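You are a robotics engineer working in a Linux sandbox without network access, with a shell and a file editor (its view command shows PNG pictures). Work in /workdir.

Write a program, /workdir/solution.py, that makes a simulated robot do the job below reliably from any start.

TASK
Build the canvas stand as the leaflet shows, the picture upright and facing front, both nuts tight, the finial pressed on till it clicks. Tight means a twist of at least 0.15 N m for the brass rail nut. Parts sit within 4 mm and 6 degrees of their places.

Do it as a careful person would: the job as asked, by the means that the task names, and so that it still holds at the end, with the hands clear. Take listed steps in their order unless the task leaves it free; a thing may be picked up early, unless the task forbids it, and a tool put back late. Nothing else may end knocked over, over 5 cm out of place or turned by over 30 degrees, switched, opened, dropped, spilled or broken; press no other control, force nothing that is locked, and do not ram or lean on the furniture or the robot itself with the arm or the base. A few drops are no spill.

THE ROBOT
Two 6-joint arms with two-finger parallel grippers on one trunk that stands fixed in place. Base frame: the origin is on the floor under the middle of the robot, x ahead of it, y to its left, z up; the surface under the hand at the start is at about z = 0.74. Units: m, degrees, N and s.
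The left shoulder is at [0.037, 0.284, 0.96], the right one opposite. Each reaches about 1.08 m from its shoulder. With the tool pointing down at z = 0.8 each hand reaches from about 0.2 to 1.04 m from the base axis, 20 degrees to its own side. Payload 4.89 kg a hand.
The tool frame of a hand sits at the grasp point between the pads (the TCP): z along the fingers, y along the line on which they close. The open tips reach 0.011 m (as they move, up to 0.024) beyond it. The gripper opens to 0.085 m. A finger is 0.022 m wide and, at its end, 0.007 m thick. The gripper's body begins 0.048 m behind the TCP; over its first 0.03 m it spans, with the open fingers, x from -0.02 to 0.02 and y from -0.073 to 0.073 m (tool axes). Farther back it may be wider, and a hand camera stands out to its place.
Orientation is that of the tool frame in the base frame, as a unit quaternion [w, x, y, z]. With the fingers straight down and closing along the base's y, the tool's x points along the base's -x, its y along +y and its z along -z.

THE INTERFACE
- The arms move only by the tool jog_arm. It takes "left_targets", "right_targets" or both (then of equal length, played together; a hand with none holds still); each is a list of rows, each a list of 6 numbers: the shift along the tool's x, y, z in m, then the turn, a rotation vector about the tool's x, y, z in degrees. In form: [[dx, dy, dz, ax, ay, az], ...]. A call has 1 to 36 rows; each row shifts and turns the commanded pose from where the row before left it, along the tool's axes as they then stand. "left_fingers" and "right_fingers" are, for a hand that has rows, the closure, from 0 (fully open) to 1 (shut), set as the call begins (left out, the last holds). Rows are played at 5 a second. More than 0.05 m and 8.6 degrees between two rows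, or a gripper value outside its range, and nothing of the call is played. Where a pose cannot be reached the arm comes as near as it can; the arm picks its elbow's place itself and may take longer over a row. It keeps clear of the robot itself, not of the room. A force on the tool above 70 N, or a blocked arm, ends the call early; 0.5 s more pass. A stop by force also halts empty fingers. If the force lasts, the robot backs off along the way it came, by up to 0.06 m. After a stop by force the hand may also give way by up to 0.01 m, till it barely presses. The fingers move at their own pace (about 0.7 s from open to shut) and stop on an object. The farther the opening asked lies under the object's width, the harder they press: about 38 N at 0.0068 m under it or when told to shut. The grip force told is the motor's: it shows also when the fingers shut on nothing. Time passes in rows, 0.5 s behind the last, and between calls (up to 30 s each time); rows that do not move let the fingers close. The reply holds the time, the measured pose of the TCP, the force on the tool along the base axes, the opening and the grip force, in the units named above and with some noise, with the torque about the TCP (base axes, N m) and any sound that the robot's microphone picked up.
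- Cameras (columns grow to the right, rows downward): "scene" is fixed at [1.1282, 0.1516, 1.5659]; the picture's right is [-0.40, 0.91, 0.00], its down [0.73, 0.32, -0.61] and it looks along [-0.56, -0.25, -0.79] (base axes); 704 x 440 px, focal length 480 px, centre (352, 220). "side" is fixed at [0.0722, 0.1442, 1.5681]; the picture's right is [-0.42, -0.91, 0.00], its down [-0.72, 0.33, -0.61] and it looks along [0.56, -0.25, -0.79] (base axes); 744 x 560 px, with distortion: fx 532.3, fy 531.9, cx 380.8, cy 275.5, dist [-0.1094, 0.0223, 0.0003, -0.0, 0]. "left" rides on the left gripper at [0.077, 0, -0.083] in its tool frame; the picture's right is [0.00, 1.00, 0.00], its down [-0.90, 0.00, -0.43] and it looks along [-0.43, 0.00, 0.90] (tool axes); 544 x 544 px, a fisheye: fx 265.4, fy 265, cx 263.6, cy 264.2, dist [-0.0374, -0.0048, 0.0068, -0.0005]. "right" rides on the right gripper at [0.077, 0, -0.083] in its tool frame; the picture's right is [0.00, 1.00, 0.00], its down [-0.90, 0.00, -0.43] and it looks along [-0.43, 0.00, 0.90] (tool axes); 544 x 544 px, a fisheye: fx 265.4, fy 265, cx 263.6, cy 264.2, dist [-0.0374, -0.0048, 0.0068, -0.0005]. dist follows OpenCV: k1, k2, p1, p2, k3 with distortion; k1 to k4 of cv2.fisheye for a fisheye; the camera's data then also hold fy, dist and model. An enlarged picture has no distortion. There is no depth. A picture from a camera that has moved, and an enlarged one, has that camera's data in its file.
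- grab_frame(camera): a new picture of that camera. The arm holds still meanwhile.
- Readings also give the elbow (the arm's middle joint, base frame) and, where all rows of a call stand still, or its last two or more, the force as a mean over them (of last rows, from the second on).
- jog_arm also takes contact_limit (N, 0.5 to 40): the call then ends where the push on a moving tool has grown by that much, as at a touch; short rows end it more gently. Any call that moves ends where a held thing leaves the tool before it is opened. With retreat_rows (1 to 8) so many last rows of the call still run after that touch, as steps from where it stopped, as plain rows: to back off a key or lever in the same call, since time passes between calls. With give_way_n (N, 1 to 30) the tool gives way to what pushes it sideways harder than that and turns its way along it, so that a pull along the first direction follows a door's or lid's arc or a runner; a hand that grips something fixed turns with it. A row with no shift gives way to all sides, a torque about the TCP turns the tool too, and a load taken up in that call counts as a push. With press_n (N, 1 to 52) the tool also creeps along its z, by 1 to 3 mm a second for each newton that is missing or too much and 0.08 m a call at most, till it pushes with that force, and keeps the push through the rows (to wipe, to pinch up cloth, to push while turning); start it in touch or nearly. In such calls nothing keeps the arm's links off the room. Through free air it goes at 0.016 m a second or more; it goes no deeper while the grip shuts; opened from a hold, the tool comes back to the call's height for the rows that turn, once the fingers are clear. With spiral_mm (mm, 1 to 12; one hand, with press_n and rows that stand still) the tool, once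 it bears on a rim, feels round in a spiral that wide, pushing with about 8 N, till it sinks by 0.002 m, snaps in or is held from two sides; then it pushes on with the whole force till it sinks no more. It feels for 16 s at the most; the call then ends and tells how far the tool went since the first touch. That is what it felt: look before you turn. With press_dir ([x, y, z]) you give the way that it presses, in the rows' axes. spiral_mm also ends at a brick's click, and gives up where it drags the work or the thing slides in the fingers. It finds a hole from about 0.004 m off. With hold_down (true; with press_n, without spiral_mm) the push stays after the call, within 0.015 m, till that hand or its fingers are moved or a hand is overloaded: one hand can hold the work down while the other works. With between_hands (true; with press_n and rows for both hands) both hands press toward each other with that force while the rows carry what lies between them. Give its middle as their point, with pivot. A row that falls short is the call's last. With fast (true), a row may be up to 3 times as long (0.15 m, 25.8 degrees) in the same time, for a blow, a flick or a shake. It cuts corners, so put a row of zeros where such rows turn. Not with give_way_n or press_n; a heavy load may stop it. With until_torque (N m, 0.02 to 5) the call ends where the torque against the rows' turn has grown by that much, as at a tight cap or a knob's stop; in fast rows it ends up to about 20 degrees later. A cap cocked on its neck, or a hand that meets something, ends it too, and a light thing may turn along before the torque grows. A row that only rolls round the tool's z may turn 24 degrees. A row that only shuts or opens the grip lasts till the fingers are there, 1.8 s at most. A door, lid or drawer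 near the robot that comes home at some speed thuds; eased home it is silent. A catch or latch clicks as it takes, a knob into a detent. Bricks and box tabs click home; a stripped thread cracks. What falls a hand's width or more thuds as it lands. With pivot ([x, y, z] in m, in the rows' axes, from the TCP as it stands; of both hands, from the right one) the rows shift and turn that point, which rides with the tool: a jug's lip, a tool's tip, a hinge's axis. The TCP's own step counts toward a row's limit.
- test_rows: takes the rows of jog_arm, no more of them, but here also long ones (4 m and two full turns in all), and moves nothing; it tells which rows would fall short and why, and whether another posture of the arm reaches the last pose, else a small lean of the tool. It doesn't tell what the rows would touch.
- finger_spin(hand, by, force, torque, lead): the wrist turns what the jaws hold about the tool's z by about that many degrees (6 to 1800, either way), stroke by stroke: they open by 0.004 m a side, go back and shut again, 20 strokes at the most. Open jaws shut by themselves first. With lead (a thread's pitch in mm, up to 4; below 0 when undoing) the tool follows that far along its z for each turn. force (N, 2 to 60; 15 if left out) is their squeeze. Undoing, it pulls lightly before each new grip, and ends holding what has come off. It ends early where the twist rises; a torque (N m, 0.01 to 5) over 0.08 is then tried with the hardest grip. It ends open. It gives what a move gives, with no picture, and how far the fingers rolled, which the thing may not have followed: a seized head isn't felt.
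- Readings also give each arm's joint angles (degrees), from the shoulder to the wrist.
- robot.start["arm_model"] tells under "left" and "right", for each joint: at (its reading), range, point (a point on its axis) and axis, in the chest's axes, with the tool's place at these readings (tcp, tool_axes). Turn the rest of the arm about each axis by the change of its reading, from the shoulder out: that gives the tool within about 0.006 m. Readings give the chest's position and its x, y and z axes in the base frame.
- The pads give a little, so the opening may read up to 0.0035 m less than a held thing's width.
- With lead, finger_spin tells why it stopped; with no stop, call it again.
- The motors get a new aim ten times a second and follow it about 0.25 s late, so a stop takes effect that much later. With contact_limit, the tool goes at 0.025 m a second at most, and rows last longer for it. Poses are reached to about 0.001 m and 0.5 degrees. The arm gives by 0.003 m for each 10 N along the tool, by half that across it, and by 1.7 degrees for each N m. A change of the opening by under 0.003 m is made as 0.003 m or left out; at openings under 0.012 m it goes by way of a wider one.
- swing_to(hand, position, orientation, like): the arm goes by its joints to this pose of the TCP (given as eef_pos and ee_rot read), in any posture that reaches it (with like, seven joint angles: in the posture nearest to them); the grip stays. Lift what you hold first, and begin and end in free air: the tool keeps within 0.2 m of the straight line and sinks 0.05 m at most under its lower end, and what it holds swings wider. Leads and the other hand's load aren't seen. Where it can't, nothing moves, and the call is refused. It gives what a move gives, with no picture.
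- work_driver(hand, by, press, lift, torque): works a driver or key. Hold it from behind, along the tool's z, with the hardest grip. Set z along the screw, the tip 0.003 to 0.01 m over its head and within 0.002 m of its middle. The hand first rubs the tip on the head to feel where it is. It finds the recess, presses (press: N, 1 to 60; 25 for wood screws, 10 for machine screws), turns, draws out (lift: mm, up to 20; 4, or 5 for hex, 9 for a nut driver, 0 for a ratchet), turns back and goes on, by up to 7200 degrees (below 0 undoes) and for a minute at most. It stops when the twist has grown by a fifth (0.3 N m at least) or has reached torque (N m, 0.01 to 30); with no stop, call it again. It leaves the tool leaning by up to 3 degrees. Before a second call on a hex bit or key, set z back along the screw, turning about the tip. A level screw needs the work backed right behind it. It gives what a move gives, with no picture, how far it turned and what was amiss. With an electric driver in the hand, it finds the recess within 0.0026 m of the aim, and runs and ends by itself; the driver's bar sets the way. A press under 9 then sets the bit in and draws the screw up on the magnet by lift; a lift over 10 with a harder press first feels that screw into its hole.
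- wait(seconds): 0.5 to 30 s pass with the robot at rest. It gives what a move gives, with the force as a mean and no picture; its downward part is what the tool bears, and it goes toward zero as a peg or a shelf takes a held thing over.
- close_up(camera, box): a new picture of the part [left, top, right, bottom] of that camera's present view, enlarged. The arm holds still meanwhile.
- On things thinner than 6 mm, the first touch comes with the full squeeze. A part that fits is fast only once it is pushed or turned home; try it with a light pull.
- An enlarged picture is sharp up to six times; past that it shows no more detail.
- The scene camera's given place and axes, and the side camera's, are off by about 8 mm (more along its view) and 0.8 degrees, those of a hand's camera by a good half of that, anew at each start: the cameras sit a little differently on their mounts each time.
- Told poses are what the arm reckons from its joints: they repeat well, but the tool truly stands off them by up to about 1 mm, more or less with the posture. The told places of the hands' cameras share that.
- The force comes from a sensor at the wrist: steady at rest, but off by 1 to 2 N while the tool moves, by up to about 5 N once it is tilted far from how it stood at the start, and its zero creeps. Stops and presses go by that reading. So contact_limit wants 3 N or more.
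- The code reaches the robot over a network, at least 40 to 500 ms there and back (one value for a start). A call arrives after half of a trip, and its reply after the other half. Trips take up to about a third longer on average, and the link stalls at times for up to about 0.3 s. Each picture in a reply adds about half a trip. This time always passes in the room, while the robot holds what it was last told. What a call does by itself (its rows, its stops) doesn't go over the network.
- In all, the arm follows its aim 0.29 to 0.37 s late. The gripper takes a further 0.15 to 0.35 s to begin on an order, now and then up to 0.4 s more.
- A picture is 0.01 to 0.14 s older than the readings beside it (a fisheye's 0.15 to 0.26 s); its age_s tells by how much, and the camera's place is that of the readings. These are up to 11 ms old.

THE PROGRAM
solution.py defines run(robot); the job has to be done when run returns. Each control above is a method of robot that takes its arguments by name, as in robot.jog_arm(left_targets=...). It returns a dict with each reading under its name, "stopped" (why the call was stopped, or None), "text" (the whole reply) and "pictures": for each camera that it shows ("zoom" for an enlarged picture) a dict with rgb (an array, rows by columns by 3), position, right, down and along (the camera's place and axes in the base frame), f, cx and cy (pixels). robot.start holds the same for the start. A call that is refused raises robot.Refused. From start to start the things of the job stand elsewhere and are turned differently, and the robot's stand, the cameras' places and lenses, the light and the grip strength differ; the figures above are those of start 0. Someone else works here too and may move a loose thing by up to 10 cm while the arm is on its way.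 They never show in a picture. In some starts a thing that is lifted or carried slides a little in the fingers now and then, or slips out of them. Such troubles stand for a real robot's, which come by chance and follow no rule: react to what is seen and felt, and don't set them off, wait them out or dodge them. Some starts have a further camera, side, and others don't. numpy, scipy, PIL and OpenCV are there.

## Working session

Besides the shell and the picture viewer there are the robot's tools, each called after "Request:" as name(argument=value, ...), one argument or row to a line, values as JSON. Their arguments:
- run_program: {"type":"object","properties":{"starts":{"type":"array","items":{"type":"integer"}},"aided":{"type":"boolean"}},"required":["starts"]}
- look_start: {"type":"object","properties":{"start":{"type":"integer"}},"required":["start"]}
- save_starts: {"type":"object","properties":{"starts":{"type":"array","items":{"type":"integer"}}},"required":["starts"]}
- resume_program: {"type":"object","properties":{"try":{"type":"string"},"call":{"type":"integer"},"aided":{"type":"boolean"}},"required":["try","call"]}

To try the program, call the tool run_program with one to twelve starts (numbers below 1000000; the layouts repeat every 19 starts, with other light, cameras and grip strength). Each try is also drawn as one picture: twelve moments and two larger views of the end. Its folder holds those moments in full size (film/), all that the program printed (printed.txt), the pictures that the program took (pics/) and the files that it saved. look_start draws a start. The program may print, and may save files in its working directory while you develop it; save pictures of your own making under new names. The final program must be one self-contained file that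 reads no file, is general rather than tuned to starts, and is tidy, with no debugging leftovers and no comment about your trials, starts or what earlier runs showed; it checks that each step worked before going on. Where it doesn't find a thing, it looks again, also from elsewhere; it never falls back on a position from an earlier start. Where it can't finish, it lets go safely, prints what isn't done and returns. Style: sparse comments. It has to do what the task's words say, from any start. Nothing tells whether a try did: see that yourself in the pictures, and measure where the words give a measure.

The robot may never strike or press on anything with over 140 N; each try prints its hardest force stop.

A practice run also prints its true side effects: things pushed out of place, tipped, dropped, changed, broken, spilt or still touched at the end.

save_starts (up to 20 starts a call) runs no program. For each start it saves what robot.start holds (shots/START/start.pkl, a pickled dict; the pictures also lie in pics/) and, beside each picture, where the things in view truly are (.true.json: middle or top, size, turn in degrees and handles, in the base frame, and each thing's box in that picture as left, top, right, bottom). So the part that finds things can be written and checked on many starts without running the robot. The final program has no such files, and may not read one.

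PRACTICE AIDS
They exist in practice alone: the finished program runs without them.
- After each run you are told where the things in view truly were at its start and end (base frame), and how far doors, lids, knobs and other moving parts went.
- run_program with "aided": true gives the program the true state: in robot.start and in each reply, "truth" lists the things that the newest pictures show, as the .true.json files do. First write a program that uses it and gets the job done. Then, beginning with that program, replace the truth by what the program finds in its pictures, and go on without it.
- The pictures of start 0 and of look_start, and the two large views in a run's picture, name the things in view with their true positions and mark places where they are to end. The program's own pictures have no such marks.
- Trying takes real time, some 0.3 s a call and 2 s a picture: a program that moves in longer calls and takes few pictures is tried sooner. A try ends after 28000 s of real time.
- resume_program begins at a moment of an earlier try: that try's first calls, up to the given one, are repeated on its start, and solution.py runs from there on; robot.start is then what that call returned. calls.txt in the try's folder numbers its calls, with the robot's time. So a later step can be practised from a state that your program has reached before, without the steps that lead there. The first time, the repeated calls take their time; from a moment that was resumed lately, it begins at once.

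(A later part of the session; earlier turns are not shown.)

```bash
cd /workdir && cat src/f_plan.py; cat dev/build.py
```

```text
# Where the parts belong, and how the hands can get them there

HOVER, LIFT, RAKE_GAP, SKEWS = 22, 55, 30, (0, 8, -8, 13, -13, 18, -18)
Move = namedtuple('Move', 'cost arm part grip spin skew stop stroke',
                  defaults=[np.inf, None, None, None, SAME, 0, None, None])


def skewed(tools, widths, skew):
    """The tool poses leant sideways, which reaches farther; the fingers square the part as they shut."""
    tips = tools[:, :3, 3] + 22 * tools[:, :3, 2]
    R = twist(np.c_[0 * tips, skew * np.cross(Z, tools[:, :3, 1])])
    return moved(R @ moved(tools, -tips), tips + np.outer(widths / 2 + 11, Z) * abs(np.radians(skew)))


class Seat:
    """A part's place on the foot.

    The part goes in along way, in its own axes, and meets a rim at each of the distances from home in rims.
    anchors pairs the seats that guide it with points at which they do; play is how it may sit, as for a knob.
    It is pushed with touch (N) on its way in, and with push at the end; let go, it sinks and tips forward by sag.
    """

    def __init__(self, foot, name, nominal, rims, anchors=(), way=-Z, play=(1, 1, 1, 1.5, 1.5, 1.5),
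                 touch=6, push=10, sag=(0, 0)):
        self.foot, self.shape, self.nominal, self.rims, self.anchors = foot, SHAPES[name], nominal, rims, anchors
        self.way, self.play, self.touch, self.push, self.part = way, np.array(play, float), touch, push, None
        self.sag, self.guided = twist((0, 0, -sag[0], sag[1], 0, 0)), name != 'canvas'
        half = {'ledge': SPAN, 'rail': SPAN, 'canvas': 55}.get(name, 0)
        self.tips = [(x, 0, 37 * (name == 'peg')) for x in {-half, half}]

    @property
    def pose(self):
        nominal = self.foot.pose @ self.nominal
        rows, misses = [0.01 * np.eye(6)], [np.zeros(6)]
        for guide, point in self.anchors:
            stray = inv(nominal) @ guide.part.pose @ inv(guide.nominal) @ self.nominal if guide else SAME
            rows.append(np.c_[np.eye(3), np.radians(np.cross(np.eye(3), point)).T])
            misses.append(carry(stray, point) - point)
        return nominal @ twist(np.linalg.lstsq(np.concatenate(rows), np.concatenate(misses), rcond=None)[0])

    @property
    def inward(self):
        return self.pose[:3, :3] @ self.way

    def before(self, distance):
        return moved(self.pose, -distance * self.inward)

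    @property
    def hover(self):
        """Where the part waits to be measured. The canvas keeps off the rail that it will lean on."""
        return self.before(self.rims[0] + HOVER) @ shift(0, -18 * (self.shape.name == 'canvas'), 0)

    def mouth(self, rim, radius):
        """Points round the place where the part meets the rim."""
        return np.concatenate([ball(p, radius) for p in carry(self.before(rim), self.tips)])

    @property
    def extent(self):
        return np.r_[self.mouth(0, 40), carry(self.pose, self.shape.corners)]

    def distance(self, part):
        return (self.pose[:3, 3] - part.pose[:3, 3]) @ self.inward

    def astray(self, part):
        return norm(part.pose[:3, 3] - self.before(self.distance(part))[:3, 3])

    def suits(self, grip):
        """What is screwed or pressed on has to be held straight from above."""
        return grip.cost < CORNERED and (self.shape.name not in ('nut', 'finial') or grip.T[2, 2] < -0.99)

    def knob(self, part, scale=1):
        return Knob(part, scale * self.play, start=inv(part.parent.pose) @ self.pose @ self.sag)

    def holds(self, part, reach=2.6, aside=1.2):
        """Whether the part is home. A guided part cannot stand aside once it is in."""
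        v = np.abs(offset(self.pose @ self.sag, part.pose))
        limits = (6, 6, reach) if self.guided else (aside, reach, reach)
        return (v[:3] < limits).all() and norm(v[3:5 + bool(self.shape.spins)]) < 5.5


def leaflet_steps(foot):
    """The seats in the leaflet's order."""
    def level(x, y, z):
        return BEAM @ shift(x, y, z - MORTISE)

    def led_by(guide, *heights, x=0):
        return [(guide, (x + dx, 0, z)) for z in heights for dx in (-5, 5)]

    def astride(height):
        return [anchor for u, x in zip(uprights, sides) for anchor in led_by(u, 0, height, x=x)]

    sides, standing = (-SPAN, SPAN), (0.25, 0.25, 0.6, 0.6, 0.6, 0.6)
    uprights = [Seat(foot, 'upright', level(x, 0, 0), [MORTISE], play=standing) for x in sides]
    pegs = [Seat(foot, 'peg', u.nominal @ frame((0, -25, PEG_LEVEL), Y, Z), [19], led_by(u, 18, 32), way=Z,
                 play=(0.4, 0.4, 1, 1.5, 1.5, 0), touch=3, push=3) for u in uprights]
    ledge = Seat(foot, 'ledge', level(0, 0, LEDGE_LEVEL), [150, 125], astride(125), touch=4, push=4, sag=(0.4, 3))
    rail = Seat(foot, 'rail', level(0, 0, RAIL_LEVEL), [25], astride(25), push=6, sag=(-0.3, 0))
    nuts = [Seat(foot, 'nut', level(x, 0, RAIL_LEVEL + 14), [11], led_by(u, -50, 11),
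                 play=(0.4, 0.4, 1, 1, 1, 0), touch=4, push=4) for u, x in zip(uprights, sides)]
    mast = Seat(foot, 'mast', level(0, 0, 0), [RAIL_LEVEL + 14, LEDGE_LEVEL + 16, MORTISE],
                led_by(None, MORTISE) + led_by(rail, RAIL_LEVEL + 7), play=standing, push=15)
    canvas = Seat(foot, 'canvas', level(0, -22.8, LEDGE_LEVEL + 16), [8], led_by(ledge, 0) + led_by(rail, 116),
                  play=(2, 2, 1, 1.5, 1, 1.5), touch=4, push=3)
    clamp = Seat(foot, 'clamp', level(0, 0, CLAMP_LEVEL), [42, 32], led_by(mast, 0, 32),
                 touch=4, push=3, sag=(2.2, -0.8))
    pot = Seat(foot, 'pot', RING @ shift(0, 0, PLATE), [8], play=(1.5, 1.5, 1, 1, 1, 0), touch=4, push=3)
    finial = Seat(foot, 'finial', level(0, 0, MAST_LEVEL), [10], led_by(mast, -50, 10),
                  play=(0.4, 0.4, 1, 1.5, 1.5, 0), push=22)
    return uprights + pegs + [ledge, rail] + nuts + [mast, canvas, clamp, pot, finial]


class Planner(Cell):
    def access(self, arm, part, tools, widths, out, reach):
        """The cost of each tool pose on the part: open fingers come along the tool, shut ones go along out."""
        stops = [(moved(tools, d * out), 0) for d in np.linspace(0, reach, 2 + int(reach // 30))]
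        stops += [(backed(tools, d), OPENING) for d in (0, 20, 45, 70)]
        q = arm.solve(np.array([T for T, _ in stops])).reshape(len(stops), -1, 6)
        cost = np.where(np.abs(q - q[0]).max((0, 2)) < 60, arm.effort(q).max(0), np.inf)
        other, gaps = self.other(arm), np.full(len(tools), 30.0)
        solids = self.standing(part) + other.bulk(other.rest)[:7] + [self.top(12)]
        for width in set(widths):
            balls = gripper_balls(width)
            lowest = (tools[:, 2, :3] @ balls[:, :3].T - balls[:, 3]).min(1) + tools[:, 2, 3] - self.table.T[2, 3]
            cost[(widths == width) & (lowest < 0)] = np.inf
            for k, (_, extra) in enumerate(stops):
                alive = np.flatnonzero((widths == width) & np.isfinite(cost) & (gaps > 1))
                if len(alive):
                    gaps[alive] = np.minimum(gaps[alive], arm.room(q[k, alive], gripper_balls(width + extra), solids))
        return np.where(gaps > 1, cost + 3 / np.maximum(gaps, 1), np.inf)

    def grip_costs(self, arm, part, poses, grips, out=Z, reach=LIFT):
        """A row of costs for each of the part's poses."""
        tools = (np.array(poses)[:, None] @ np.array([g.T for g in grips])).reshape(-1, 4, 4)
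        widths = np.tile([g.width for g in grips], len(poses))
        _, first, back = np.unique(np.c_[tools.reshape(-1, 16), widths].round(2) + 0.0, True, True, axis=0)
        return self.access(arm, part, tools[first], widths[first], out, reach)[back].reshape(len(poses), -1)

    def skew_costs(self, arm, part, pose):
        """The costs of the grips on a lying part, a row for each skew; both fingers have to get at its sides."""
        widths, rows = np.array([g.width for g in part.shape.grips]), []
        for skew in SKEWS:
            tools, bite = skewed(pose @ np.array([g.T for g in part.shape.grips]), widths, skew), np.zeros(len(widths))
            for side in (1, -1) * bool(skew):
                pads = [[(x, side * (w / 2 - 1), 23.5, 1) for w in widths] for x in (-9, 9)]
                tips = np.einsum('nij,knj->kni', tools[:, :3], pads)
                bite[np.min([s.distance(p) for s in part.solids(pose) for p in tips], 0) > 0] = np.inf
            rows.append(self.access(arm, part, tools, widths, Z, LIFT) + abs(skew) / 3 + bite)
        return np.array(rows)

    def cheapest(self, part, poses, elsewhere):
        """For each pose, the cheapest grip there, counting each arm's costs for the grips elsewhere."""
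        best, grips, spins = [Move()] * len(poses), part.shape.grips, part.shape.turns
        for arm, extra in elsewhere.items():
            usable = np.flatnonzero(np.isfinite(extra))
            if len(usable) and len(poses):
                costs = self.grip_costs(arm, part, [T @ s for T in poses for s in spins], [grips[i] for i in usable])
                for n, table in enumerate(costs.reshape(len(poses), len(spins), -1) + extra[usable]):
                    k, i = np.unravel_index(table.argmin(), table.shape)
                    if table[k, i] < best[n].cost:
                        best[n] = Move(table[k, i], arm, part, grips[usable[i]], spins[k])
        return best

    def berth(self, part, poses, barred=()):
        """For each pose of the part, its gap to other things, and how far it sticks out beyond the mat."""
        points = part.shape.balls[:, :3] @ poses[:, :3, :3].transpose(0, 2, 1) + poses[:, None, :3, 3]
        mat = self.mat.at(self.table.T).grown([0, 0, 500])
        gaps = clearance([*self.standing(part), *barred], points, part.shape.balls[:, 3], 50)
        return gaps, mat.distance(points).max(1)

    def stops(self, part, rank, seed, barred):
        """Poses of that rank in which the part can be laid down on the mat, the roomiest first."""
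        rests = [r for r, k in zip(part.shape.rests, part.shape.ranks) if k == rank]
        rng, count = np.random.default_rng(seed), 3000
        places = grid(self.mat.at(self.table.T).grown([-20, -20, 0]), 15)
        poses = moved(twist(np.pad(rng.uniform(0, 360, (count, 1)), ((0, 0), (5, 0)))) @ rng.choice(rests, count),
                      rng.choice(places, count) * [1, 1, 0] + self.table.T[:3, 3])
        gaps, beyond = self.berth(part, poses, barred)
        gaps = np.minimum(gaps, 12 - beyond / 2.5)
        poses = poses[gaps > 8][np.argsort(-(gaps + rng.uniform(0, 15, count))[gaps > 8])]
        return np.r_[poses[:200], some(poses[200:], 400)]

    def by_stop(self, part, prices, ends, seed, barred=()):
        """The best move to a stop from where the part gets to its seat, or is nearer to lying the right way up."""
        grips, best, rank = part.shape.grips, Move(), part.shape.rank(part.pose[2, :3])
        starts = {arm: self.skew_costs(arm, part, part.pose) for arm in self.arms}
        firsts = {arm: starts[arm].min(0) + 0.3 * prices[arm] for arm in self.arms}
        for goal in range(max(rank - 1, 0), rank + 1):
            onward = {arm: np.where([g.rank < goal for g in grips], prices[arm], ends[arm]) for arm in self.arms}
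            stops = self.stops(part, goal, seed, barred)
            for n in range(0, len(stops), 20):
                if not np.isfinite(list(firsts.values())).any() or best.arm and (n >= 60 or best.cost < 10 * goal + 5):
                    break
                batch = stops[n:n + 20]
                pairs = [(on, stop) for on, stop in zip(self.cheapest(part, batch, onward), batch) if on.arm]
                for (on, stop), there in zip(pairs, self.cheapest(part, [stop for _, stop in pairs], firsts)):
                    if there.cost + on.cost + 2 + 10 * goal < best.cost:
                        column = [g is there.grip for g in grips].index(True)
                        best = Move(there.cost + on.cost + 2 + 10 * goal, there.arm, part, there.grip, SAME,
                                    SKEWS[starts[there.arm][:, column].argmin()], stop @ there.spin)
        return best

    def slides(self, part, seed):
        """Free shifts over the mat to where a grip gets at the part, the best first."""
        rng, found = np.random.default_rng(seed), []
        for azimuth, distance in itertools.product(range(0, 360, 20), (25, 50, 85, 130, 170)):
            poses = np.array([moved(part.pose, d * heading(azimuth)) for d in np.linspace(0, distance, 18)])
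            gaps, beyond = self.berth(part, poses)
            if gaps.min() > min(gaps[0] - 1, 5) and beyond[-1] < max(beyond[0], 10):
                cost = min(self.skew_costs(arm, part, poses[-1]).min() for arm in self.arms)
                found.append((cost + distance / 50 + rng.uniform(0, min(seed, 3)), azimuth, distance))
        return [(azimuth, distance) for cost, azimuth, distance in sorted(found) if np.isfinite(cost)]

    def by_drag(self, part, seed):
        """A move that drags the part, with shut fingers on its top."""
        length = part.pose[:3, np.argmax(np.ptp(part.shape.corners, axis=0))]
        tops = [part.surface(part.middle + t * np.ptp(part.corners @ length) * length, Z) for t in (0, 0.2, -0.2)]
        tools = np.array([frame(top + 11 * bool(tilt) * heading(a, tilt), heading(a, tilt - 90), side * heading(a + 90))
                          for top in tops for tilt in (0, 30, 50) for a in range(0, 360, 30) for side in (1, -1)])
        tools = backed(tools, fingertip(0))
        for azimuth, distance in self.slides(part, seed):
            for arm in self.arms:
                costs = self.access(arm, part, tools, np.zeros(len(tools)), heading(azimuth), distance)
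                if np.isfinite(costs).any():
                    grip = Grip(inv(part.pose) @ tools[np.argmin(costs + np.linspace(0, 2, len(tools)))], 0, 0)
                    return Move(0, arm, part, grip, stop=moved(part.pose, distance * heading(azimuth)))
        return Move()

    def by_rake(self, part, seed):
        """A move that picks up the mast, draws the part nearer with its tip, and lays it down again."""
        mast = next((t for t in self.loose() if t.shape.name == 'mast' and t is not part), None)
        with self.without(mast):
            slides = self.slides(part, seed) if mast else []
        for azimuth, distance in slides[:8]:
            way, grips = heading(azimuth), mast.shape.grips
            tip = np.r_[(part.surface(part.middle, -way) - RAKE_GAP * way)[:2], self.table.T[2, 3] + 5]
            starts = np.array([backed(frame(tip, -heading(azimuth + a, slope), Z) @ turn(0, 0, roll), MAST_LEVEL + 10)
                               for a in (0, 20, -20) for slope in (45, 35, 28) for roll in (90, 270)])
            with self.without(part):
                sweep = [moved(starts, d * way) for d in np.linspace(0, distance + RAKE_GAP, 4)]
                gaps = np.min([self.berth(mast, poses)[0] for poses in sweep], 0)
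                blocked = np.where(gaps > 5, 0.1 * np.arange(len(starts)), np.inf)[:, None]
                costs = {arm: np.max([self.grip_costs(arm, mast, poses, grips) for poses in sweep], 0) + blocked
                         for arm in self.arms}
            barred = [s.grown(50) for s in part.solids(moved(part.pose, distance * way))]
            prices = {arm: costs[arm].min(0) for arm in self.arms}
            move = self.by_stop(mast, prices, dict.fromkeys(self.arms, 0), seed, barred)
            if move.arm:
                start = starts[costs[move.arm][:, [g is move.grip for g in grips].index(True)].argmin()]
                return move._replace(stroke=(part, start, way, distance))
        return Move()

    def plan(self, seat, parts, shunned, seed):
        """The next move toward the seat: straight there, by way of a stop, or one that brings the part in reach."""
        grips, reach = seat.shape.grips, seat.rims[0] + HOVER
        prices = {arm: np.array([g.cost + 2 * shunned.count((arm, id(g))) for g in grips]) for arm in self.arms}
        ends = {arm: np.where([seat.suits(g) for g in grips], prices[arm], np.inf)
                + self.grip_costs(arm, None, [seat.pose], grips, -seat.inward, reach)[0] for arm in self.arms}
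        if not np.isfinite(list(ends.values())).any():
            raise Trouble('no hand gets to the place of the %s' % seat.shape.name)
        moves = [self.cheapest(part, [part.pose], ends)[0] for part in parts]
        if not any(m.cost < 4 for m in moves):
            moves += [self.by_stop(part, prices, ends, seed) for part in parts]
        for resort in (self.by_drag, self.by_rake):
            if not any(m.arm for m in moves):
                moves += [resort(part, seed) for part in parts]
        if not any(m.arm for m in moves):
            raise Trouble('no grip gets the %s to its place' % seat.shape.name)
        return min(moves, key=lambda m: m.cost)
import glob,sys,os
os.chdir('/workdir')
def core(): return '\n\n'.join(open(f).read().rstrip()+'\n' for f in sorted(glob.glob('src/*.py')))
def load():
    import types
    m=types.ModuleType('sol'); sys.modules['sol']=m
    for f in sorted(glob.glob('src/*.py')): exec(compile(open(f).read(),f,'exec'),m.__dict__)
    return m
if __name__=='__main__':
    s=core()
    for f in sys.argv[1:]: s+='\n\n'+(open(f).read() if os.path.exists(f) else f)+'\n'
    open('solution.py','w').write(s); print(len(s.splitlines()),'lines')
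```

```bash
cd /workdir && python3 dev/build.py && cp -r src /tmp/src_033 && cp solution.py /tmp/solution_033.py && grep -nE "open\(|pickle|truth|BLOB|imwrite" solution.py; python3 -m pyflakes solution.py 2>&1 | tail
```

```text
2206 lines
python3.13: No module named pyflakes
```

Request:
run_program(
  starts=[1048,1049,1050,1051,1052,1053,1054,1055,1056,1057,1058,1059],
)

```text
start 1048: the program ran to its end; ended at 1360 s after 502 calls; force stops 0; side effects: none; picture: runs/033_start1048/film.png
truly, at the start (base frame, m): easel foot middle [0.589, 0.021, 0.767], turned -176.0 degrees; easel upright middle [0.751, 0.046, 0.747], turned 178.0 degrees; ledge peg middle [0.71, 0.15, 0.758], turned 154.0 degrees; easel upright middle [0.795, 0.064, 0.747], turned 179.0 degrees; ledge peg middle [0.667, 0.203, 0.758], turned 127.0 degrees; canvas ledge middle [0.408, 0.055, 0.751], turned -92.0 degrees; easel top rail middle [0.933, 0.116, 0.747], turned -88.0 degrees; easel mast middle [0.852, 0.066, 0.746], turned -177.0 degrees; little sunset canvas middle [0.304, -0.009, 0.838], turned 76.0 degrees; canvas clamp middle [0.312, 0.106, 0.752], turned -102.0 degrees; blue dipper pot middle [0.29, 0.186, 0.765], turned -122.0 degrees; brass rail nut middle [0.618, 0.198, 0.747], turned 148.0 degrees; brass rail nut middle [0.559, 0.188, 0.747], turned 71.0 degrees; mast finial middle [0.495, 0.185, 0.752], turned -155.0 degrees; leaflet middle [0.6, -0.191, 0.873], turned -180.0 degrees; leaflet middle [0.558, -0.389, 0.873], turned 0.0 degrees
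truly, at the end (base frame, m): easel foot middle [0.589, 0.019, 0.767], turned -175.0 degrees; easel upright middle [0.674, -0.019, 0.865], turned -177.0 degrees; ledge peg middle [0.51, -0.017, 0.814], turned -174.0 degrees; easel upright middle [0.511, -0.033, 0.865], turned -176.0 degrees; ledge peg middle [0.673, -0.002, 0.814], turned -175.0 degrees; canvas ledge middle [0.592, -0.007, 0.833], turned -175.0 degrees; easel top rail middle [0.594, -0.042, 0.951], turned 5.0 degrees; easel mast middle [0.593, -0.034, 0.909], turned -175.0 degrees; little sunset canvas middle [0.591, -0.015, 0.927], turned -175.0 degrees; canvas clamp middle [0.594, -0.042, 1.02], turned -175.0 degrees; blue dipper pot middle [0.584, 0.075, 0.781], turned 63.0 degrees; brass rail nut middle [0.513, -0.051, 0.965], turned -59.0 degrees; brass rail nut middle [0.676, -0.037, 0.965], turned 129.0 degrees; mast finial middle [0.595, -0.062, 1.057], turned -60.0 degrees
truly, parts that move: brown carton back bottom flap turns from 90 (shut) to 0 (open) degrees: 0 at the start, 0 to 0 on the way, 0 at the end
The canvas stand is built.

start 1049: the program ran to its end; ended at 1194 s after 358 calls; force stops 0; side effects: none; picture: runs/033_start1049/film.png
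truly, at the start (base frame, m): easel foot middle [0.532, -0.162, 0.767], turned 175.0 degrees; easel upright middle [0.683, -0.13, 0.747], turned -177.0 degrees; ledge peg middle [0.74, -0.008, 0.758], turned -125.0 degrees; easel upright middle [0.734, -0.157, 0.747], turned -180.0 degrees; ledge peg middle [0.619, -0.01, 0.758], turned -42.0 degrees; canvas ledge middle [0.346, -0.141, 0.751], turned -84.0 degrees; easel top rail middle [0.88, -0.105, 0.747], turned 93.0 degrees; easel mast middle [0.798, -0.183, 0.746], turned 178.0 degrees; little sunset canvas middle [0.255, -0.322, 0.838], turned 107.0 degrees; canvas clamp middle [0.22, -0.119, 0.752], turned -84.0 degrees; blue dipper pot middle [0.237, -0.03, 0.765], turned 158.0 degrees; brass rail nut middle [0.55, -0.016, 0.747], turned -86.0 degrees; brass rail nut middle [0.5, 0.003, 0.747], turned 76.0 degrees; mast finial middle [0.432, -0.033, 0.752], turned 98.0 degrees; leaflet middle [0.551, -0.382, 0.873], turned 179.0 degrees; leaflet middle [0.505, -0.589, 0.873], turned 0.0 degrees
truly, at the end (base frame, m): easel foot middle [0.532, -0.165, 0.767], turned 175.0 degrees; easel upright middle [0.61, -0.219, 0.865], turned 175.0 degrees; ledge peg middle [0.448, -0.187, 0.814], turned 173.0 degrees; easel upright middle [0.446, -0.203, 0.865], turned 175.0 degrees; ledge peg middle [0.611, -0.201, 0.814], turned 19.0 degrees; canvas ledge middle [0.53, -0.192, 0.833], turned 175.0 degrees; easel top rail middle [0.527, -0.228, 0.95], turned 175.0 degrees; easel mast middle [0.798, -0.183, 0.746], turned 178.0 degrees; little sunset canvas middle [0.255, -0.322, 0.838], turned 107.0 degrees; canvas clamp middle [0.22, -0.119, 0.752], turned -84.0 degrees; blue dipper pot middle [0.237,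 -0.03, 0.765], turned 158.0 degrees; brass rail nut middle [0.08, 0.181, 0.058], turned -85.0 degrees; brass rail nut middle [0.608, -0.238, 0.965], turned -144.0 degrees; mast finial middle [0.432, -0.033, 0.752], turned 98.0 degrees; leaflet middle [0.505, -0.589, 0.873], turned 0.0 degrees
truly, parts that move: brown carton right wall turns from 90 (shut) to 0 (open) degrees: 2 at the start, 2 to 2 on the way, 2 at the end
Setback: the ledge is not where it was
Setback: the part left the fingers
Setback: the part left the fingers
Setback: no grip gets the nut to its place
Setback: no grip gets the nut to its place
Setback: no grip gets the nut to its place
Setback: no grip gets the nut to its place
Stopped: the nut could not be fitted. Not fitted: nut, mast, canvas, clamp, pot, finial.

start 1050: the program ran to its end; ended at 1451 s after 532 calls; force stops 0; side effects: none; picture: runs/033_start1050/film.png
truly, at the start (base frame, m): easel foot middle [0.557, -0.175, 0.767], turned 178.0 degrees; easel upright middle [0.693, -0.161, 0.747], turned -180.0 degrees; ledge peg middle [0.435, 0.004, 0.758], turned -97.0 degrees; easel upright middle [0.744, -0.092, 0.747], turned -177.0 degrees; ledge peg middle [0.4, -0.035, 0.758], turned -54.0 degrees; canvas ledge middle [0.333, -0.131, 0.751], turned -90.0 degrees; easel top rail middle [0.863, -0.146, 0.747], turned 87.0 degrees; easel mast middle [0.805, -0.255, 0.746], turned 177.0 degrees; little sunset canvas middle [0.271, -0.29, 0.838], turned 90.0 degrees; canvas clamp middle [0.237, -0.17, 0.752], turned -159.0 degrees; blue dipper pot middle [0.251, -0.038, 0.765], turned -37.0 degrees; brass rail nut middle [0.553, -0.011, 0.747], turned 122.0 degrees; brass rail nut middle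 [0.5, -0.025, 0.747], turned 90.0 degrees; mast finial middle [0.403, -0.103, 0.752], turned 100.0 degrees; leaflet middle [0.558, -0.385, 0.873], turned -179.0 degrees; leaflet middle [0.505, -0.589, 0.873], turned 0.0 degrees
truly, at the end (base frame, m): easel foot middle [0.556, -0.177, 0.767], turned 178.0 degrees; easel upright middle [0.473, -0.221, 0.865], turned 178.0 degrees; ledge peg middle [0.637, -0.209, 0.814], turned 155.0 degrees; easel upright middle [0.637, -0.226, 0.865], turned 178.0 degrees; ledge peg middle [0.474, -0.204, 0.814], turned 4.0 degrees; canvas ledge middle [0.556, -0.204, 0.833], turned 178.0 degrees; easel top rail middle [0.555, -0.24, 0.951], turned 178.0 degrees; easel mast middle [0.555, -0.232, 0.908], turned 178.0 degrees; little sunset canvas middle [0.556, -0.213, 0.927], turned 178.0 degrees; canvas clamp middle [0.555, -0.24, 1.019], turned 179.0 degrees; blue dipper pot middle [0.558, -0.121, 0.781], turned 65.0 degrees; brass rail nut middle [0.636, -0.244, 0.965], turned -87.0 degrees; brass rail nut middle [0.473, -0.24, 0.965], turned 125.0 degrees; mast finial middle [0.554, -0.26, 1.057], turned 165.0 degrees; leaflet middle [0.505, -0.589, 0.873], turned 0.0 degrees
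truly, parts that move: brown carton right wall turns from 90 (shut) to 0 (open) degrees: 2 at the start, 2 to 2 on the way, 2 at the end; brown carton right bottom flap turns from 90 (shut) to 0 (open) degrees: -0 at the start, -0 to -0 on the way, -0 at the end; brown carton right top flap turns from 90 (shut) to 0 (open) degrees: -0 at the start, -0 to -0 on the way, -0 at the end
Setback: the rail is not where it was
The canvas stand is built.

start 1051: the program ran to its end; ended at 1529 s after 554 calls; force stops 0; side effects: none; picture: runs/033_start1051/film.png
truly, at the start (base frame, m): easel foot middle [0.65, -0.02, 0.767], turned -180.0 degrees; easel upright middle [0.811, 0.035, 0.747], turned 178.0 degrees; ledge peg middle [0.698, 0.112, 0.758], turned 142.0 degrees; easel upright middle [0.856, 0.043, 0.747], turned -177.0 degrees; ledge peg middle [0.74, 0.117, 0.758], turned -157.0 degrees; canvas ledge middle [0.453, -0.023, 0.751], turned -94.0 degrees; easel top rail middle [0.964, 0.017, 0.747], turned -96.0 degrees; easel mast middle [0.905, -0.023, 0.746], turned -179.0 degrees; little sunset canvas middle [0.359, -0.14, 0.838], turned 77.0 degrees; canvas clamp middle [0.353, 0.009, 0.752], turned -174.0 degrees; blue dipper pot middle [0.351, 0.112, 0.765], turned 38.0 degrees; brass rail nut middle [0.652, 0.147, 0.747], turned 17.0 degrees; brass rail nut middle [0.562, 0.138, 0.747], turned 111.0 degrees; mast finial middle [0.478, 0.145, 0.752], turned 111.0 degrees; leaflet middle [0.65, -0.241, 0.873], turned -180.0 degrees; slotted canvas block middle [0.359, -0.14, 0.756], turned -103.0 degrees
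truly, at the end (base frame, m): easel foot middle [0.649, -0.023, 0.767], turned -179.0 degrees; easel upright middle [0.732, -0.067, 0.865], turned 180.0 degrees; ledge peg middle [0.568, -0.053, 0.814], turned 158.0 degrees; easel upright middle [0.568, -0.069, 0.865], turned -180.0 degrees; ledge peg middle [0.732, -0.051, 0.814], turned 157.0 degrees; canvas ledge middle [0.65, -0.05, 0.833], turned -179.0 degrees; easel top rail middle [0.65, -0.085, 0.951], turned 1.0 degrees; easel mast middle [0.65, -0.077, 0.909], turned -179.0 degrees; little sunset canvas middle [0.65, -0.057, 0.928], turned -179.0 degrees; canvas clamp middle [0.65, -0.084, 1.02], turned -179.0 degrees; blue dipper pot middle [0.649, 0.034, 0.781], turned 97.0 degrees; brass rail nut middle [0.732, -0.086, 0.965], turned 172.0 degrees; brass rail nut middle [0.569, -0.088, 0.965], turned 136.0 degrees; mast finial middle [0.65, -0.104, 1.057], turned 65.0 degrees
Setback: the part left the fingers
Setback: the part left the fingers
The canvas stand is built.

start 1052: the program ran to its end; ended at 1342 s after 521 calls; force stops 0; side effects: none; picture: runs/033_start1052/film.png
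truly, at the start (base frame, m): easel foot middle [0.644, -0.017, 0.767], turned -178.0 degrees; easel upright middle [0.8, -0.005, 0.747], turned -180.0 degrees; ledge peg middle [0.483, 0.12, 0.758], turned 146.0 degrees; easel upright middle [0.839, -0.003, 0.747], turned 178.0 degrees; ledge peg middle [0.447, 0.143, 0.758], turned 168.0 degrees; canvas ledge middle [0.455, -0.01, 0.751], turned -90.0 degrees; easel top rail middle [0.977, -0.071, 0.747], turned -80.0 degrees; easel mast middle [0.897, -0.004, 0.746], turned -176.0 degrees; little sunset canvas middle [0.359, -0.079, 0.838], turned 101.0 degrees; canvas clamp middle [0.367, 0.066, 0.752], turned -168.0 degrees; blue dipper pot middle [0.332, 0.138, 0.765], turned 93.0 degrees; brass rail nut middle [0.758, 0.13, 0.747], turned 75.0 degrees; brass rail nut middle [0.648, 0.135, 0.747], turned 122.0 degrees; mast finial middle [0.534, 0.124, 0.752], turned -50.0 degrees; leaflet middle [0.646, -0.228, 0.873], turned -179.0 degrees; slotted canvas block middle [0.359, -0.079, 0.756], turned -79.0 degrees
truly, at the end (base frame, m): easel foot middle [0.643, -0.018, 0.767], turned -178.0 degrees; easel upright middle [0.727, -0.061, 0.865], turned -179.0 degrees; ledge peg middle [0.563, -0.051, 0.814], turned -155.0 degrees; easel upright middle [0.564, -0.067, 0.865], turned -178.0 degrees; ledge peg middle [0.726, -0.044, 0.814], turned 159.0 degrees; canvas ledge middle [0.644, -0.045, 0.833], turned -178.0 degrees; easel top rail middle [0.646, -0.08, 0.951], turned 2.0 degrees; easel mast middle [0.646, -0.072, 0.909], turned -178.0 degrees; little sunset canvas middle [0.645, -0.053, 0.928], turned -178.0 degrees; canvas clamp middle [0.646, -0.08, 1.019], turned -177.0 degrees; blue dipper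 pot middle [0.642, 0.037, 0.781], turned 169.0 degrees; brass rail nut middle [0.727, -0.079, 0.965], turned -133.0 degrees; brass rail nut middle [0.565, -0.085, 0.965], turned 124.0 degrees; mast finial middle [0.647, -0.1, 1.057], turned 63.0 degrees
The canvas stand is built.

start 1053: the program ran to its end; ended at 2099 s after 659 calls; force stops 0; side effects: none; picture: runs/033_start1053/film.png
truly, at the start (base frame, m): easel foot middle [0.579, -0.074, 0.767], turned -173.0 degrees; easel upright middle [0.746, -0.066, 0.747], turned -169.0 degrees; ledge peg middle [0.802, 0.094, 0.758], turned 56.0 degrees; easel upright middle [0.8, -0.055, 0.747], turned -180.0 degrees; ledge peg middle [0.636, 0.123, 0.758], turned -19.0 degrees; canvas ledge middle [0.402, -0.034, 0.751], turned 87.0 degrees; easel top rail middle [0.927, -0.008, 0.747], turned -80.0 degrees; easel mast middle [0.849, -0.044, 0.746], turned -179.0 degrees; little sunset canvas middle [0.314, -0.128, 0.838], turned 87.0 degrees; canvas clamp middle [0.279, -0.012, 0.752], turned 169.0 degrees; blue dipper pot middle [0.294, 0.081, 0.765], turned -108.0 degrees; brass rail nut middle [0.654, 0.071, 0.747], turned -123.0 degrees; brass rail nut middle [0.567, 0.065, 0.747], turned 97.0 degrees; mast finial middle [0.464, 0.08, 0.752], turned 89.0 degrees; leaflet middle [0.6, -0.291, 0.873], turned -180.0 degrees; slotted canvas block middle [0.314, -0.128, 0.756], turned -93.0 degrees
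truly, at the end (base frame, m): easel foot middle [0.58, -0.075, 0.767], turned -173.0 degrees; easel upright middle [0.667, -0.111, 0.865], turned -174.0 degrees; ledge peg middle [0.502, -0.114, 0.814], turned -172.0 degrees; easel upright middle [0.504, -0.131, 0.865], turned -174.0 degrees; ledge peg middle [0.665, -0.093, 0.814], turned -17.0 degrees; canvas ledge middle [0.583, -0.102, 0.833], turned -173.0 degrees; easel top rail middle [0.587, -0.137, 0.951], turned 7.0 degrees; easel mast middle [0.586, -0.129, 0.908], turned -173.0 degrees; little sunset canvas middle [0.585, -0.11, 0.927], turned -173.0 degrees; canvas clamp middle [0.588, -0.137, 1.019], turned -173.0 degrees; blue dipper pot middle [0.573, -0.019, 0.781], turned -11.0 degrees; brass rail nut middle [0.669, -0.129, 0.965], turned 29.0 degrees; brass rail nut middle [0.506, -0.149, 0.965], turned 130.0 degrees; mast finial middle [0.59, -0.157, 1.057], turned -10.0 degrees; leaflet middle [0.555, -0.489, 0.873], turned 0.0 degrees
truly, parts that move: brown carton right wall turns from 90 (shut) to 0 (open) degrees: 2 at the start, 2 to 2 on the way, 2 at the end
Setback: the part left the fingers
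Setback: the nut is not where it was
Setback: the part left the fingers
Setback: the canvas is not where it was
Setback: the canvas is not where it was
The canvas stand is built.

start 1054: the program ran to its end; ended at 1587 s after 540 calls; force stops 0; side effects: none; picture: runs/033_start1054/film.png
truly, at the start (base frame, m): easel foot middle [0.611, -0.128, 0.767], turned 177.0 degrees; easel upright middle [0.761, -0.07, 0.747], turned -177.0 degrees; ledge peg middle [0.471, -0.101, 0.758], turned -15.0 degrees; easel upright middle [0.8, -0.105, 0.747], turned -180.0 degrees; ledge peg middle [0.546, 0.052, 0.758], turned 149.0 degrees; canvas ledge middle [0.405, -0.11, 0.751], turned -90.0 degrees; easel top rail middle [0.921, -0.066, 0.747], turned -86.0 degrees; easel mast middle [0.848, -0.115, 0.746], turned 177.0 degrees; little sunset canvas middle [0.293, -0.168, 0.838], turned 87.0 degrees; canvas clamp middle [0.331, -0.042, 0.752], turned -91.0 degrees; blue dipper pot middle [0.327, 0.054, 0.765], turned 149.0 degrees; brass rail nut middle [0.615, 0.017, 0.747], turned -103.0 degrees; brass rail nut middle [0.522, 0.004, 0.747], turned -5.0 degrees; mast finial middle [0.451, 0.052, 0.752], turned 61.0 degrees; leaflet middle [0.6, -0.341, 0.873], turned -180.0 degrees; leaflet middle [0.555, -0.539, 0.873], turned 0.0 degrees
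truly, at the end (base frame, m): easel foot middle [0.611, -0.129, 0.767], turned 177.0 degrees; easel upright middle [0.69, -0.179, 0.865], turned 176.0 degrees; ledge peg middle [0.528, -0.153, 0.814], turned 2.0 degrees; easel upright middle [0.527, -0.17, 0.865], turned 176.0 degrees; ledge peg middle [0.691, -0.162, 0.814], turned -162.0 degrees; canvas ledge middle [0.61, -0.156, 0.833], turned 177.0 degrees; easel top rail middle [0.608, -0.191, 0.951], turned -3.0 degrees; easel mast middle [0.608, -0.183, 0.909], turned 177.0 degrees; little sunset canvas middle [0.609, -0.164, 0.927], turned 177.0 degrees; canvas clamp middle [0.609, -0.19, 1.02], turned 177.0 degrees; blue dipper pot middle [0.615, -0.073, 0.781], turned -34.0 degrees; brass rail nut middle [0.689, -0.197, 0.965], turned -77.0 degrees; brass rail nut middle [0.526, -0.188, 0.965], turned 73.0 degrees; mast finial middle [0.607, -0.21, 1.057], turned 18.0 degrees; leaflet middle [0.555, -0.539, 0.873], turned 0.0 degrees
truly, parts that move: brown carton back wall turns from 90 (shut) to 0 (open) degrees: 178 at the start, 178 to 178 on the way, 178 at the end; brown carton back bottom flap turns from 90 (shut) to 0 (open) degrees: 0 at the start, 0 to 0 on the way, 0 at the end
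The canvas stand is built.

start 1055: the program ran to its end; ended at 1509 s after 560 calls; force stops 0; side effects: none; picture: runs/033_start1055/film.png
truly, at the start (base frame, m): easel foot middle [0.7, -0.12, 0.767], turned -180.0 degrees; easel upright middle [0.862, -0.113, 0.747], turned -178.0 degrees; ledge peg middle [0.559, -0.066, 0.758], turned 143.0 degrees; easel upright middle [0.9, -0.105, 0.747], turned -180.0 degrees; ledge peg middle [0.493, 0.06, 0.758], turned -49.0 degrees; canvas ledge middle [0.505, -0.11, 0.751], turned -90.0 degrees; easel top rail middle [1.029, -0.136, 0.747], turned -99.0 degrees; easel mast middle [0.946, -0.075, 0.746], turned -179.0 degrees; little sunset canvas middle [0.414, -0.262, 0.838], turned 105.0 degrees; canvas clamp middle [0.394, -0.102, 0.752], turned -145.0 degrees; blue dipper pot middle [0.384, 0.021, 0.765], turned -106.0 degrees; brass rail nut middle [0.699, 0.007, 0.747], turned 120.0 degrees; brass rail nut middle [0.759, 0.042, 0.747], turned -80.0 degrees; mast finial middle [0.583, 0.04, 0.752], turned 74.0 degrees; leaflet middle [0.697, -0.342, 0.873], turned -178.0 degrees; leaflet middle [0.655, -0.54, 0.873], turned 0.0 degrees
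truly, at the end (base frame, m): easel foot middle [0.699, -0.122, 0.767], turned -180.0 degrees; easel upright middle [0.782, -0.167, 0.865], turned 180.0 degrees; ledge peg middle [0.617, -0.152, 0.814], turned 173.0 degrees; easel upright middle [0.617, -0.169, 0.865], turned 180.0 degrees; ledge peg middle [0.782, -0.151, 0.814], turned 1.0 degrees; canvas ledge middle [0.7, -0.149, 0.833], turned -180.0 degrees; easel top rail middle [0.7, -0.185, 0.951], turned -180.0 degrees; easel mast middle [0.7, -0.176, 0.908], turned -180.0 degrees; little sunset canvas middle [0.7, -0.157, 0.928], turned -179.0 degrees; canvas clamp middle [0.7, -0.184, 1.019], turned -179.0 degrees; blue dipper pot middle [0.699, -0.066, 0.781], turned 75.0 degrees; brass rail nut middle [0.618, -0.187, 0.965], turned -121.0 degrees; brass rail nut middle [0.782, -0.186, 0.965], turned 73.0 degrees; mast finial middle [0.7, -0.204, 1.057], turned -110.0 degrees; leaflet middle [0.655, -0.54, 0.873], turned 0.0 degrees
Setback: the fingers did not get the rail
The canvas stand is built.

start 1056: the program ran to its end; ended at 1429 s after 533 calls; force stops 0; side effects: none; picture: runs/033_start1056/film.png
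truly, at the start (base frame, m): easel foot middle [0.664, -0.109, 0.767], turned -178.0 degrees; easel upright middle [0.813, -0.106, 0.747], turned 179.0 degrees; ledge peg middle [0.795, 0.027, 0.758], turned 0.0 degrees; easel upright middle [0.865, -0.042, 0.747], turned 177.0 degrees; ledge peg middle [0.593, 0.009, 0.758], turned 6.0 degrees; canvas ledge middle [0.477, -0.114, 0.751], turned -85.0 degrees; easel top rail middle [0.986, -0.017, 0.747], turned 91.0 degrees; easel mast middle [0.926, -0.168, 0.746], turned -176.0 degrees; little sunset canvas middle [0.36, -0.174, 0.838], turned 102.0 degrees; canvas clamp middle [0.375, -0.031, 0.752], turned 113.0 degrees; blue dipper pot middle [0.388, 0.048, 0.765], turned -86.0 degrees; brass rail nut middle [0.635, 0.047, 0.747], turned 120.0 degrees; brass rail nut middle [0.55, 0.038, 0.747], turned -97.0 degrees; mast finial middle [0.499, 0.051, 0.752], turned -137.0 degrees; leaflet middle [0.65, -0.34, 0.873], turned -180.0 degrees; leaflet middle [0.605, -0.539, 0.873], turned 0.0 degrees
truly, at the end (base frame, m): easel foot middle [0.634, -0.117, 0.767], turned -179.0 degrees; easel upright middle [0.717, -0.161, 0.865], turned -180.0 degrees; ledge peg middle [0.716, -0.144, 0.814], turned -2.0 degrees; easel upright middle [0.553, -0.164, 0.865], turned -180.0 degrees; ledge peg middle [0.553, -0.148, 0.814], turned -1.0 degrees; canvas ledge middle [0.635, -0.144, 0.833], turned -179.0 degrees; easel top rail middle [0.635, -0.179, 0.951], turned -179.0 degrees; easel mast middle [0.635, -0.171, 0.909], turned -179.0 degrees; little sunset canvas middle [0.635, -0.151, 0.928], turned -179.0 degrees; canvas clamp middle [0.635, -0.179, 1.019], turned -179.0 degrees; blue dipper pot middle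 [0.633, -0.06, 0.781], turned 94.0 degrees; brass rail nut middle [0.717, -0.179, 0.965], turned -81.0 degrees; brass rail nut middle [0.553, -0.182, 0.965], turned -28.0 degrees; mast finial middle [0.636, -0.199, 1.057], turned 44.0 degrees; leaflet middle [0.605, -0.539, 0.873], turned 0.0 degrees
truly, parts that move: brown carton right wall turns from 90 (shut) to 0 (open) degrees: 2 at the start, 2 to 2 on the way, 2 at the end
Setback: the stand is not where it was
The canvas stand is built.

start 1057: the program ran to its end; ended at 1243 s after 501 calls; force stops 0; side effects: none; picture: runs/033_start1057/film.png
truly, at the start (base frame, m): easel foot middle [0.556, -0.085, 0.767], turned -178.0 degrees; easel upright middle [0.705, -0.037, 0.747], turned 176.0 degrees; ledge peg middle [0.518, 0.086, 0.758], turned -85.0 degrees; easel upright middle [0.748, -0.053, 0.747], turned 180.0 degrees; ledge peg middle [0.656, 0.042, 0.758], turned 108.0 degrees; canvas ledge middle [0.356, -0.075, 0.751], turned -91.0 degrees; easel top rail middle [0.868, -0.215, 0.747], turned 90.0 degrees; easel mast middle [0.802, -0.051, 0.746], turned -177.0 degrees; little sunset canvas middle [0.274, -0.231, 0.838], turned 90.0 degrees; canvas clamp middle [0.255, 0.002, 0.752], turned -171.0 degrees; blue dipper pot middle [0.259, 0.09, 0.765], turned 122.0 degrees; brass rail nut middle [0.568, 0.064, 0.747], turned -135.0 degrees; brass rail nut middle [0.472, 0.075, 0.747], turned 101.0 degrees; mast finial middle [0.411, 0.082, 0.752], turned -4.0 degrees; leaflet middle [0.55, -0.291, 0.873], turned -180.0 degrees; leaflet middle [0.505, -0.489, 0.873], turned 0.0 degrees
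truly, at the end (base frame, m): easel foot middle [0.555, -0.086, 0.767], turned -178.0 degrees; easel upright middle [0.639, -0.128, 0.865], turned -179.0 degrees; ledge peg middle [0.639, -0.111, 0.814], turned 3.0 degrees; easel upright middle [0.476, -0.135, 0.865], turned -178.0 degrees; ledge peg middle [0.475, -0.118, 0.814], turned -172.0 degrees; canvas ledge middle [0.557, -0.113, 0.833], turned -177.0 degrees; easel top rail middle [0.558, -0.148, 0.951], turned 3.0 degrees; easel mast middle [0.558, -0.14, 0.909], turned -177.0 degrees; little sunset canvas middle [0.558, -0.121, 0.927], turned -177.0 degrees; canvas clamp middle [0.559, -0.148, 1.02], turned -177.0 degrees; blue dipper pot middle [0.553, -0.031, 0.781], turned -145.0 degrees; brass rail nut middle [0.476, -0.153, 0.965], turned 15.0 degrees; brass rail nut middle [0.64, -0.146, 0.965], turned -111.0 degrees; mast finial middle [0.559, -0.168, 1.057], turned 169.0 degrees; leaflet middle [0.505, -0.489, 0.873], turned 0.0 degrees
truly, parts that move: brown carton right top flap turns from 90 (shut) to 0 (open) degrees: -0 at the start, -0 to -0 on the way, -0 at the end
The canvas stand is built.

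start 1058: the program ran to its end; ended at 1455 s after 565 calls; force stops 0; side effects: none; picture: runs/033_start1058/film.png
truly, at the start (base frame, m): easel foot middle [0.653, 0.001, 0.767], turned -179.0 degrees; easel upright middle [0.809, 0.041, 0.747], turned 178.0 degrees; ledge peg middle [0.938, 0.153, 0.758], turned -149.0 degrees; easel upright middle [0.85, -0.005, 0.747], turned -180.0 degrees; ledge peg middle [0.514, 0.012, 0.758], turned -106.0 degrees; canvas ledge middle [0.456, -0.01, 0.751], turned -90.0 degrees; easel top rail middle [0.962, 0.004, 0.747], turned -102.0 degrees; easel mast middle [0.891, -0.017, 0.746], turned -180.0 degrees; little sunset canvas middle [0.356, -0.083, 0.838], turned 83.0 degrees; canvas clamp middle [0.504, 0.149, 0.752], turned 80.0 degrees; blue dipper pot middle [0.365, 0.079, 0.765], turned -26.0 degrees; brass rail nut middle [0.69, 0.128, 0.747], turned 109.0 degrees; brass rail nut middle [0.611, 0.157, 0.747], turned 88.0 degrees; mast finial middle [0.431, 0.126, 0.752], turned -86.0 degrees; leaflet middle [0.65, -0.242, 0.873], turned 180.0 degrees; leaflet middle [0.605, -0.439, 0.873], turned 0.0 degrees
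truly, at the end (base frame, m): easel foot middle [0.652, -0.001, 0.767], turned -179.0 degrees; easel upright middle [0.734, -0.046, 0.865], turned -180.0 degrees; ledge peg middle [0.734, -0.03, 0.814], turned 179.0 degrees; easel upright middle [0.571, -0.048, 0.865], turned -180.0 degrees; ledge peg middle [0.571, -0.031, 0.814], turned 23.0 degrees; canvas ledge middle [0.652, -0.028, 0.833], turned -179.0 degrees; easel top rail middle [0.653, -0.064, 0.951], turned 1.0 degrees; easel mast middle [0.652, -0.055, 0.909], turned -179.0 degrees; little sunset canvas middle [0.653, -0.036, 0.927], turned -180.0 degrees; canvas clamp middle [0.653, -0.063, 1.019], turned -179.0 degrees; blue dipper pot middle [0.651, 0.055, 0.781], turned 154.0 degrees; brass rail nut middle [0.571, -0.066, 0.965], turned -103.0 degrees; brass rail nut middle [0.734, -0.065, 0.965], turned -131.0 degrees; mast finial middle [0.653, -0.083, 1.057], turned 12.0 degrees
Setback: the part left the fingers
The canvas stand is built.

start 1059: the simulator could not run this start; take another
```

```bash
cd /workdir && ls runs/033_start1049 runs/033_start1049/film && ls runs/033_start1049/pics | tail -30 && tail -130 runs/033_start1049/calls.txt | cut -c1-220
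```

```text
runs/033_start1049:
calls.txt
film
film.png
pics
printed.txt
solution.py

runs/033_start1049/film:
00_0s.png
01_33s.png
02_69s.png
03_93s.png
04_181s.png
05_232s.png
06_328s.png
07_409s.png
08_603s.png
09_832s.png
10_1098s.png
11_1194s.png
350_zoom.json
350_zoom.png
360_zoom.json
360_zoom.png
362_zoom.json
362_zoom.png
365_zoom.json
365_zoom.png
370_zoom.json
370_zoom.png
372_zoom.json
372_zoom.png
377_zoom.json
377_zoom.png
385_zoom.json
385_zoom.png
387_zoom.json
387_zoom.png
397_zoom.json
397_zoom.png
398_zoom.json
398_zoom.png
401_zoom.json
401_zoom.png
404_zoom.json
404_zoom.png
405_zoom.json
405_zoom.png
406_zoom.json
406_zoom.png
229 570.5 s jog_arm
230 573.0 s jog_arm
231 581.2 s jog_arm
232 587.4 s jog_arm
233 587.7 s close_up
234 588.1 s close_up
235 590.0 s jog_arm
236 592.4 s jog_arm
237 592.7 s close_up
238 593.1 s close_up
239 595.3 s jog_arm
240 602.5 s jog_arm
241 608.3 s jog_arm
242 608.6 s close_up
243 611.8 s jog_arm
244 612.1 s close_up
245 614.9 s jog_arm
246 617.1 s jog_arm
247 619.1 s jog_arm
248 623.5 s jog_arm
249 628.6 s jog_arm
250 629.8 s jog_arm
251 630.1 s close_up
252 630.6 s close_up
253 632.5 s jog_arm
254 632.8 s close_up
255 633.2 s close_up
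256 635.3 s jog_arm
257 635.6 s close_up
258 636.0 s close_up
259 637.7 s jog_arm
260 640.3 s jog_arm
261 643.8 s jog_arm
262 644.1 s close_up
263 644.5 s close_up
264 646.4 s jog_arm
265 648.9 s jog_arm
266 649.1 s close_up
267 649.5 s close_up
268 651.5 s jog_arm
269 657.6 s jog_arm
270 657.9 s close_up
271 661.0 s jog_arm
272 661.3 s close_up
273 664.1 s jog_arm
274 666.3 s jog_arm
275 667.9 s jog_arm
276 678.3 s jog_arm
277 685.0 s jog_arm
278 686.1 s jog_arm
279 686.5 s close_up
280 686.9 s close_up
281 689.1 s jog_arm
282 689.4 s close_up
283 689.8 s close_up
284 692.0 s jog_arm
285 692.3 s close_up
286 692.8 s close_up
287 694.5 s jog_arm
288 697.3 s jog_arm
289 763.5 s finger_spin
290 764.9 s jog_arm
291 766.2 s jog_arm
292 831.7 s finger_spin
293 879.0 s finger_spin
294 880.9 s jog_arm
295 883.3 s jog_arm
296 883.6 s close_up
297 891.5 s jog_arm
298 894.1 s jog_arm
299 894.4 s close_up
300 907.5 s jog_arm
301 911.2 s jog_arm
302 916.4 s jog_arm
303 916.7 s close_up
304 919.8 s jog_arm
305 920.1 s close_up
306 922.6 s jog_arm
307 925.1 s jog_arm
308 926.6 s jog_arm
309 928.6 s jog_arm
310 929.9 s wait
311 931.4 s jog_arm
312 933.4 s jog_arm
313 938.5 s jog_arm
314 938.8 s close_up
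315 944.2 s jog_arm
316 944.5 s close_up
317 953.1 s jog_arm
318 959.0 s jog_arm
319 959.3 s close_up
320 967.3 s jog_arm
321 973.0 s jog_arm
322 978.5 s jog_arm
323 978.8 s close_up
324 981.8 s jog_arm
325 982.0 s close_up
326 984.8 s jog_arm
327 987.2 s jog_arm
328 988.7 s jog_arm
329 994.1 s jog_arm
330 994.5 s close_up
331 996.4 s jog_arm
332 999.6 s jog_arm
333 1001.7 s jog_arm
334 1004.0 s jog_arm
335 1005.5 s jog_arm
336 1012.7 s jog_arm
337 1020.0 s jog_arm
338 1020.3 s close_up
339 1023.4 s jog_arm
340 1023.7 s close_up
341 1026.5 s jog_arm
342 1029.0 s jog_arm
343 1030.6 s jog_arm
344 1035.1 s jog_arm
345 1036.3 s wait
346 1037.9 s jog_arm
347 1039.9 s jog_arm
348 1047.2 s jog_arm
349 1047.5 s close_up
350 1050.6 s close_up
351 1061.0 s jog_arm
352 1064.4 s jog_arm
353 1064.6 s close_up
354 1097.9 s jog_arm
355 1098.2 s close_up
356 1128.6 s close_up
357 1159.0 s close_up
358 1194.3 s jog_arm
```

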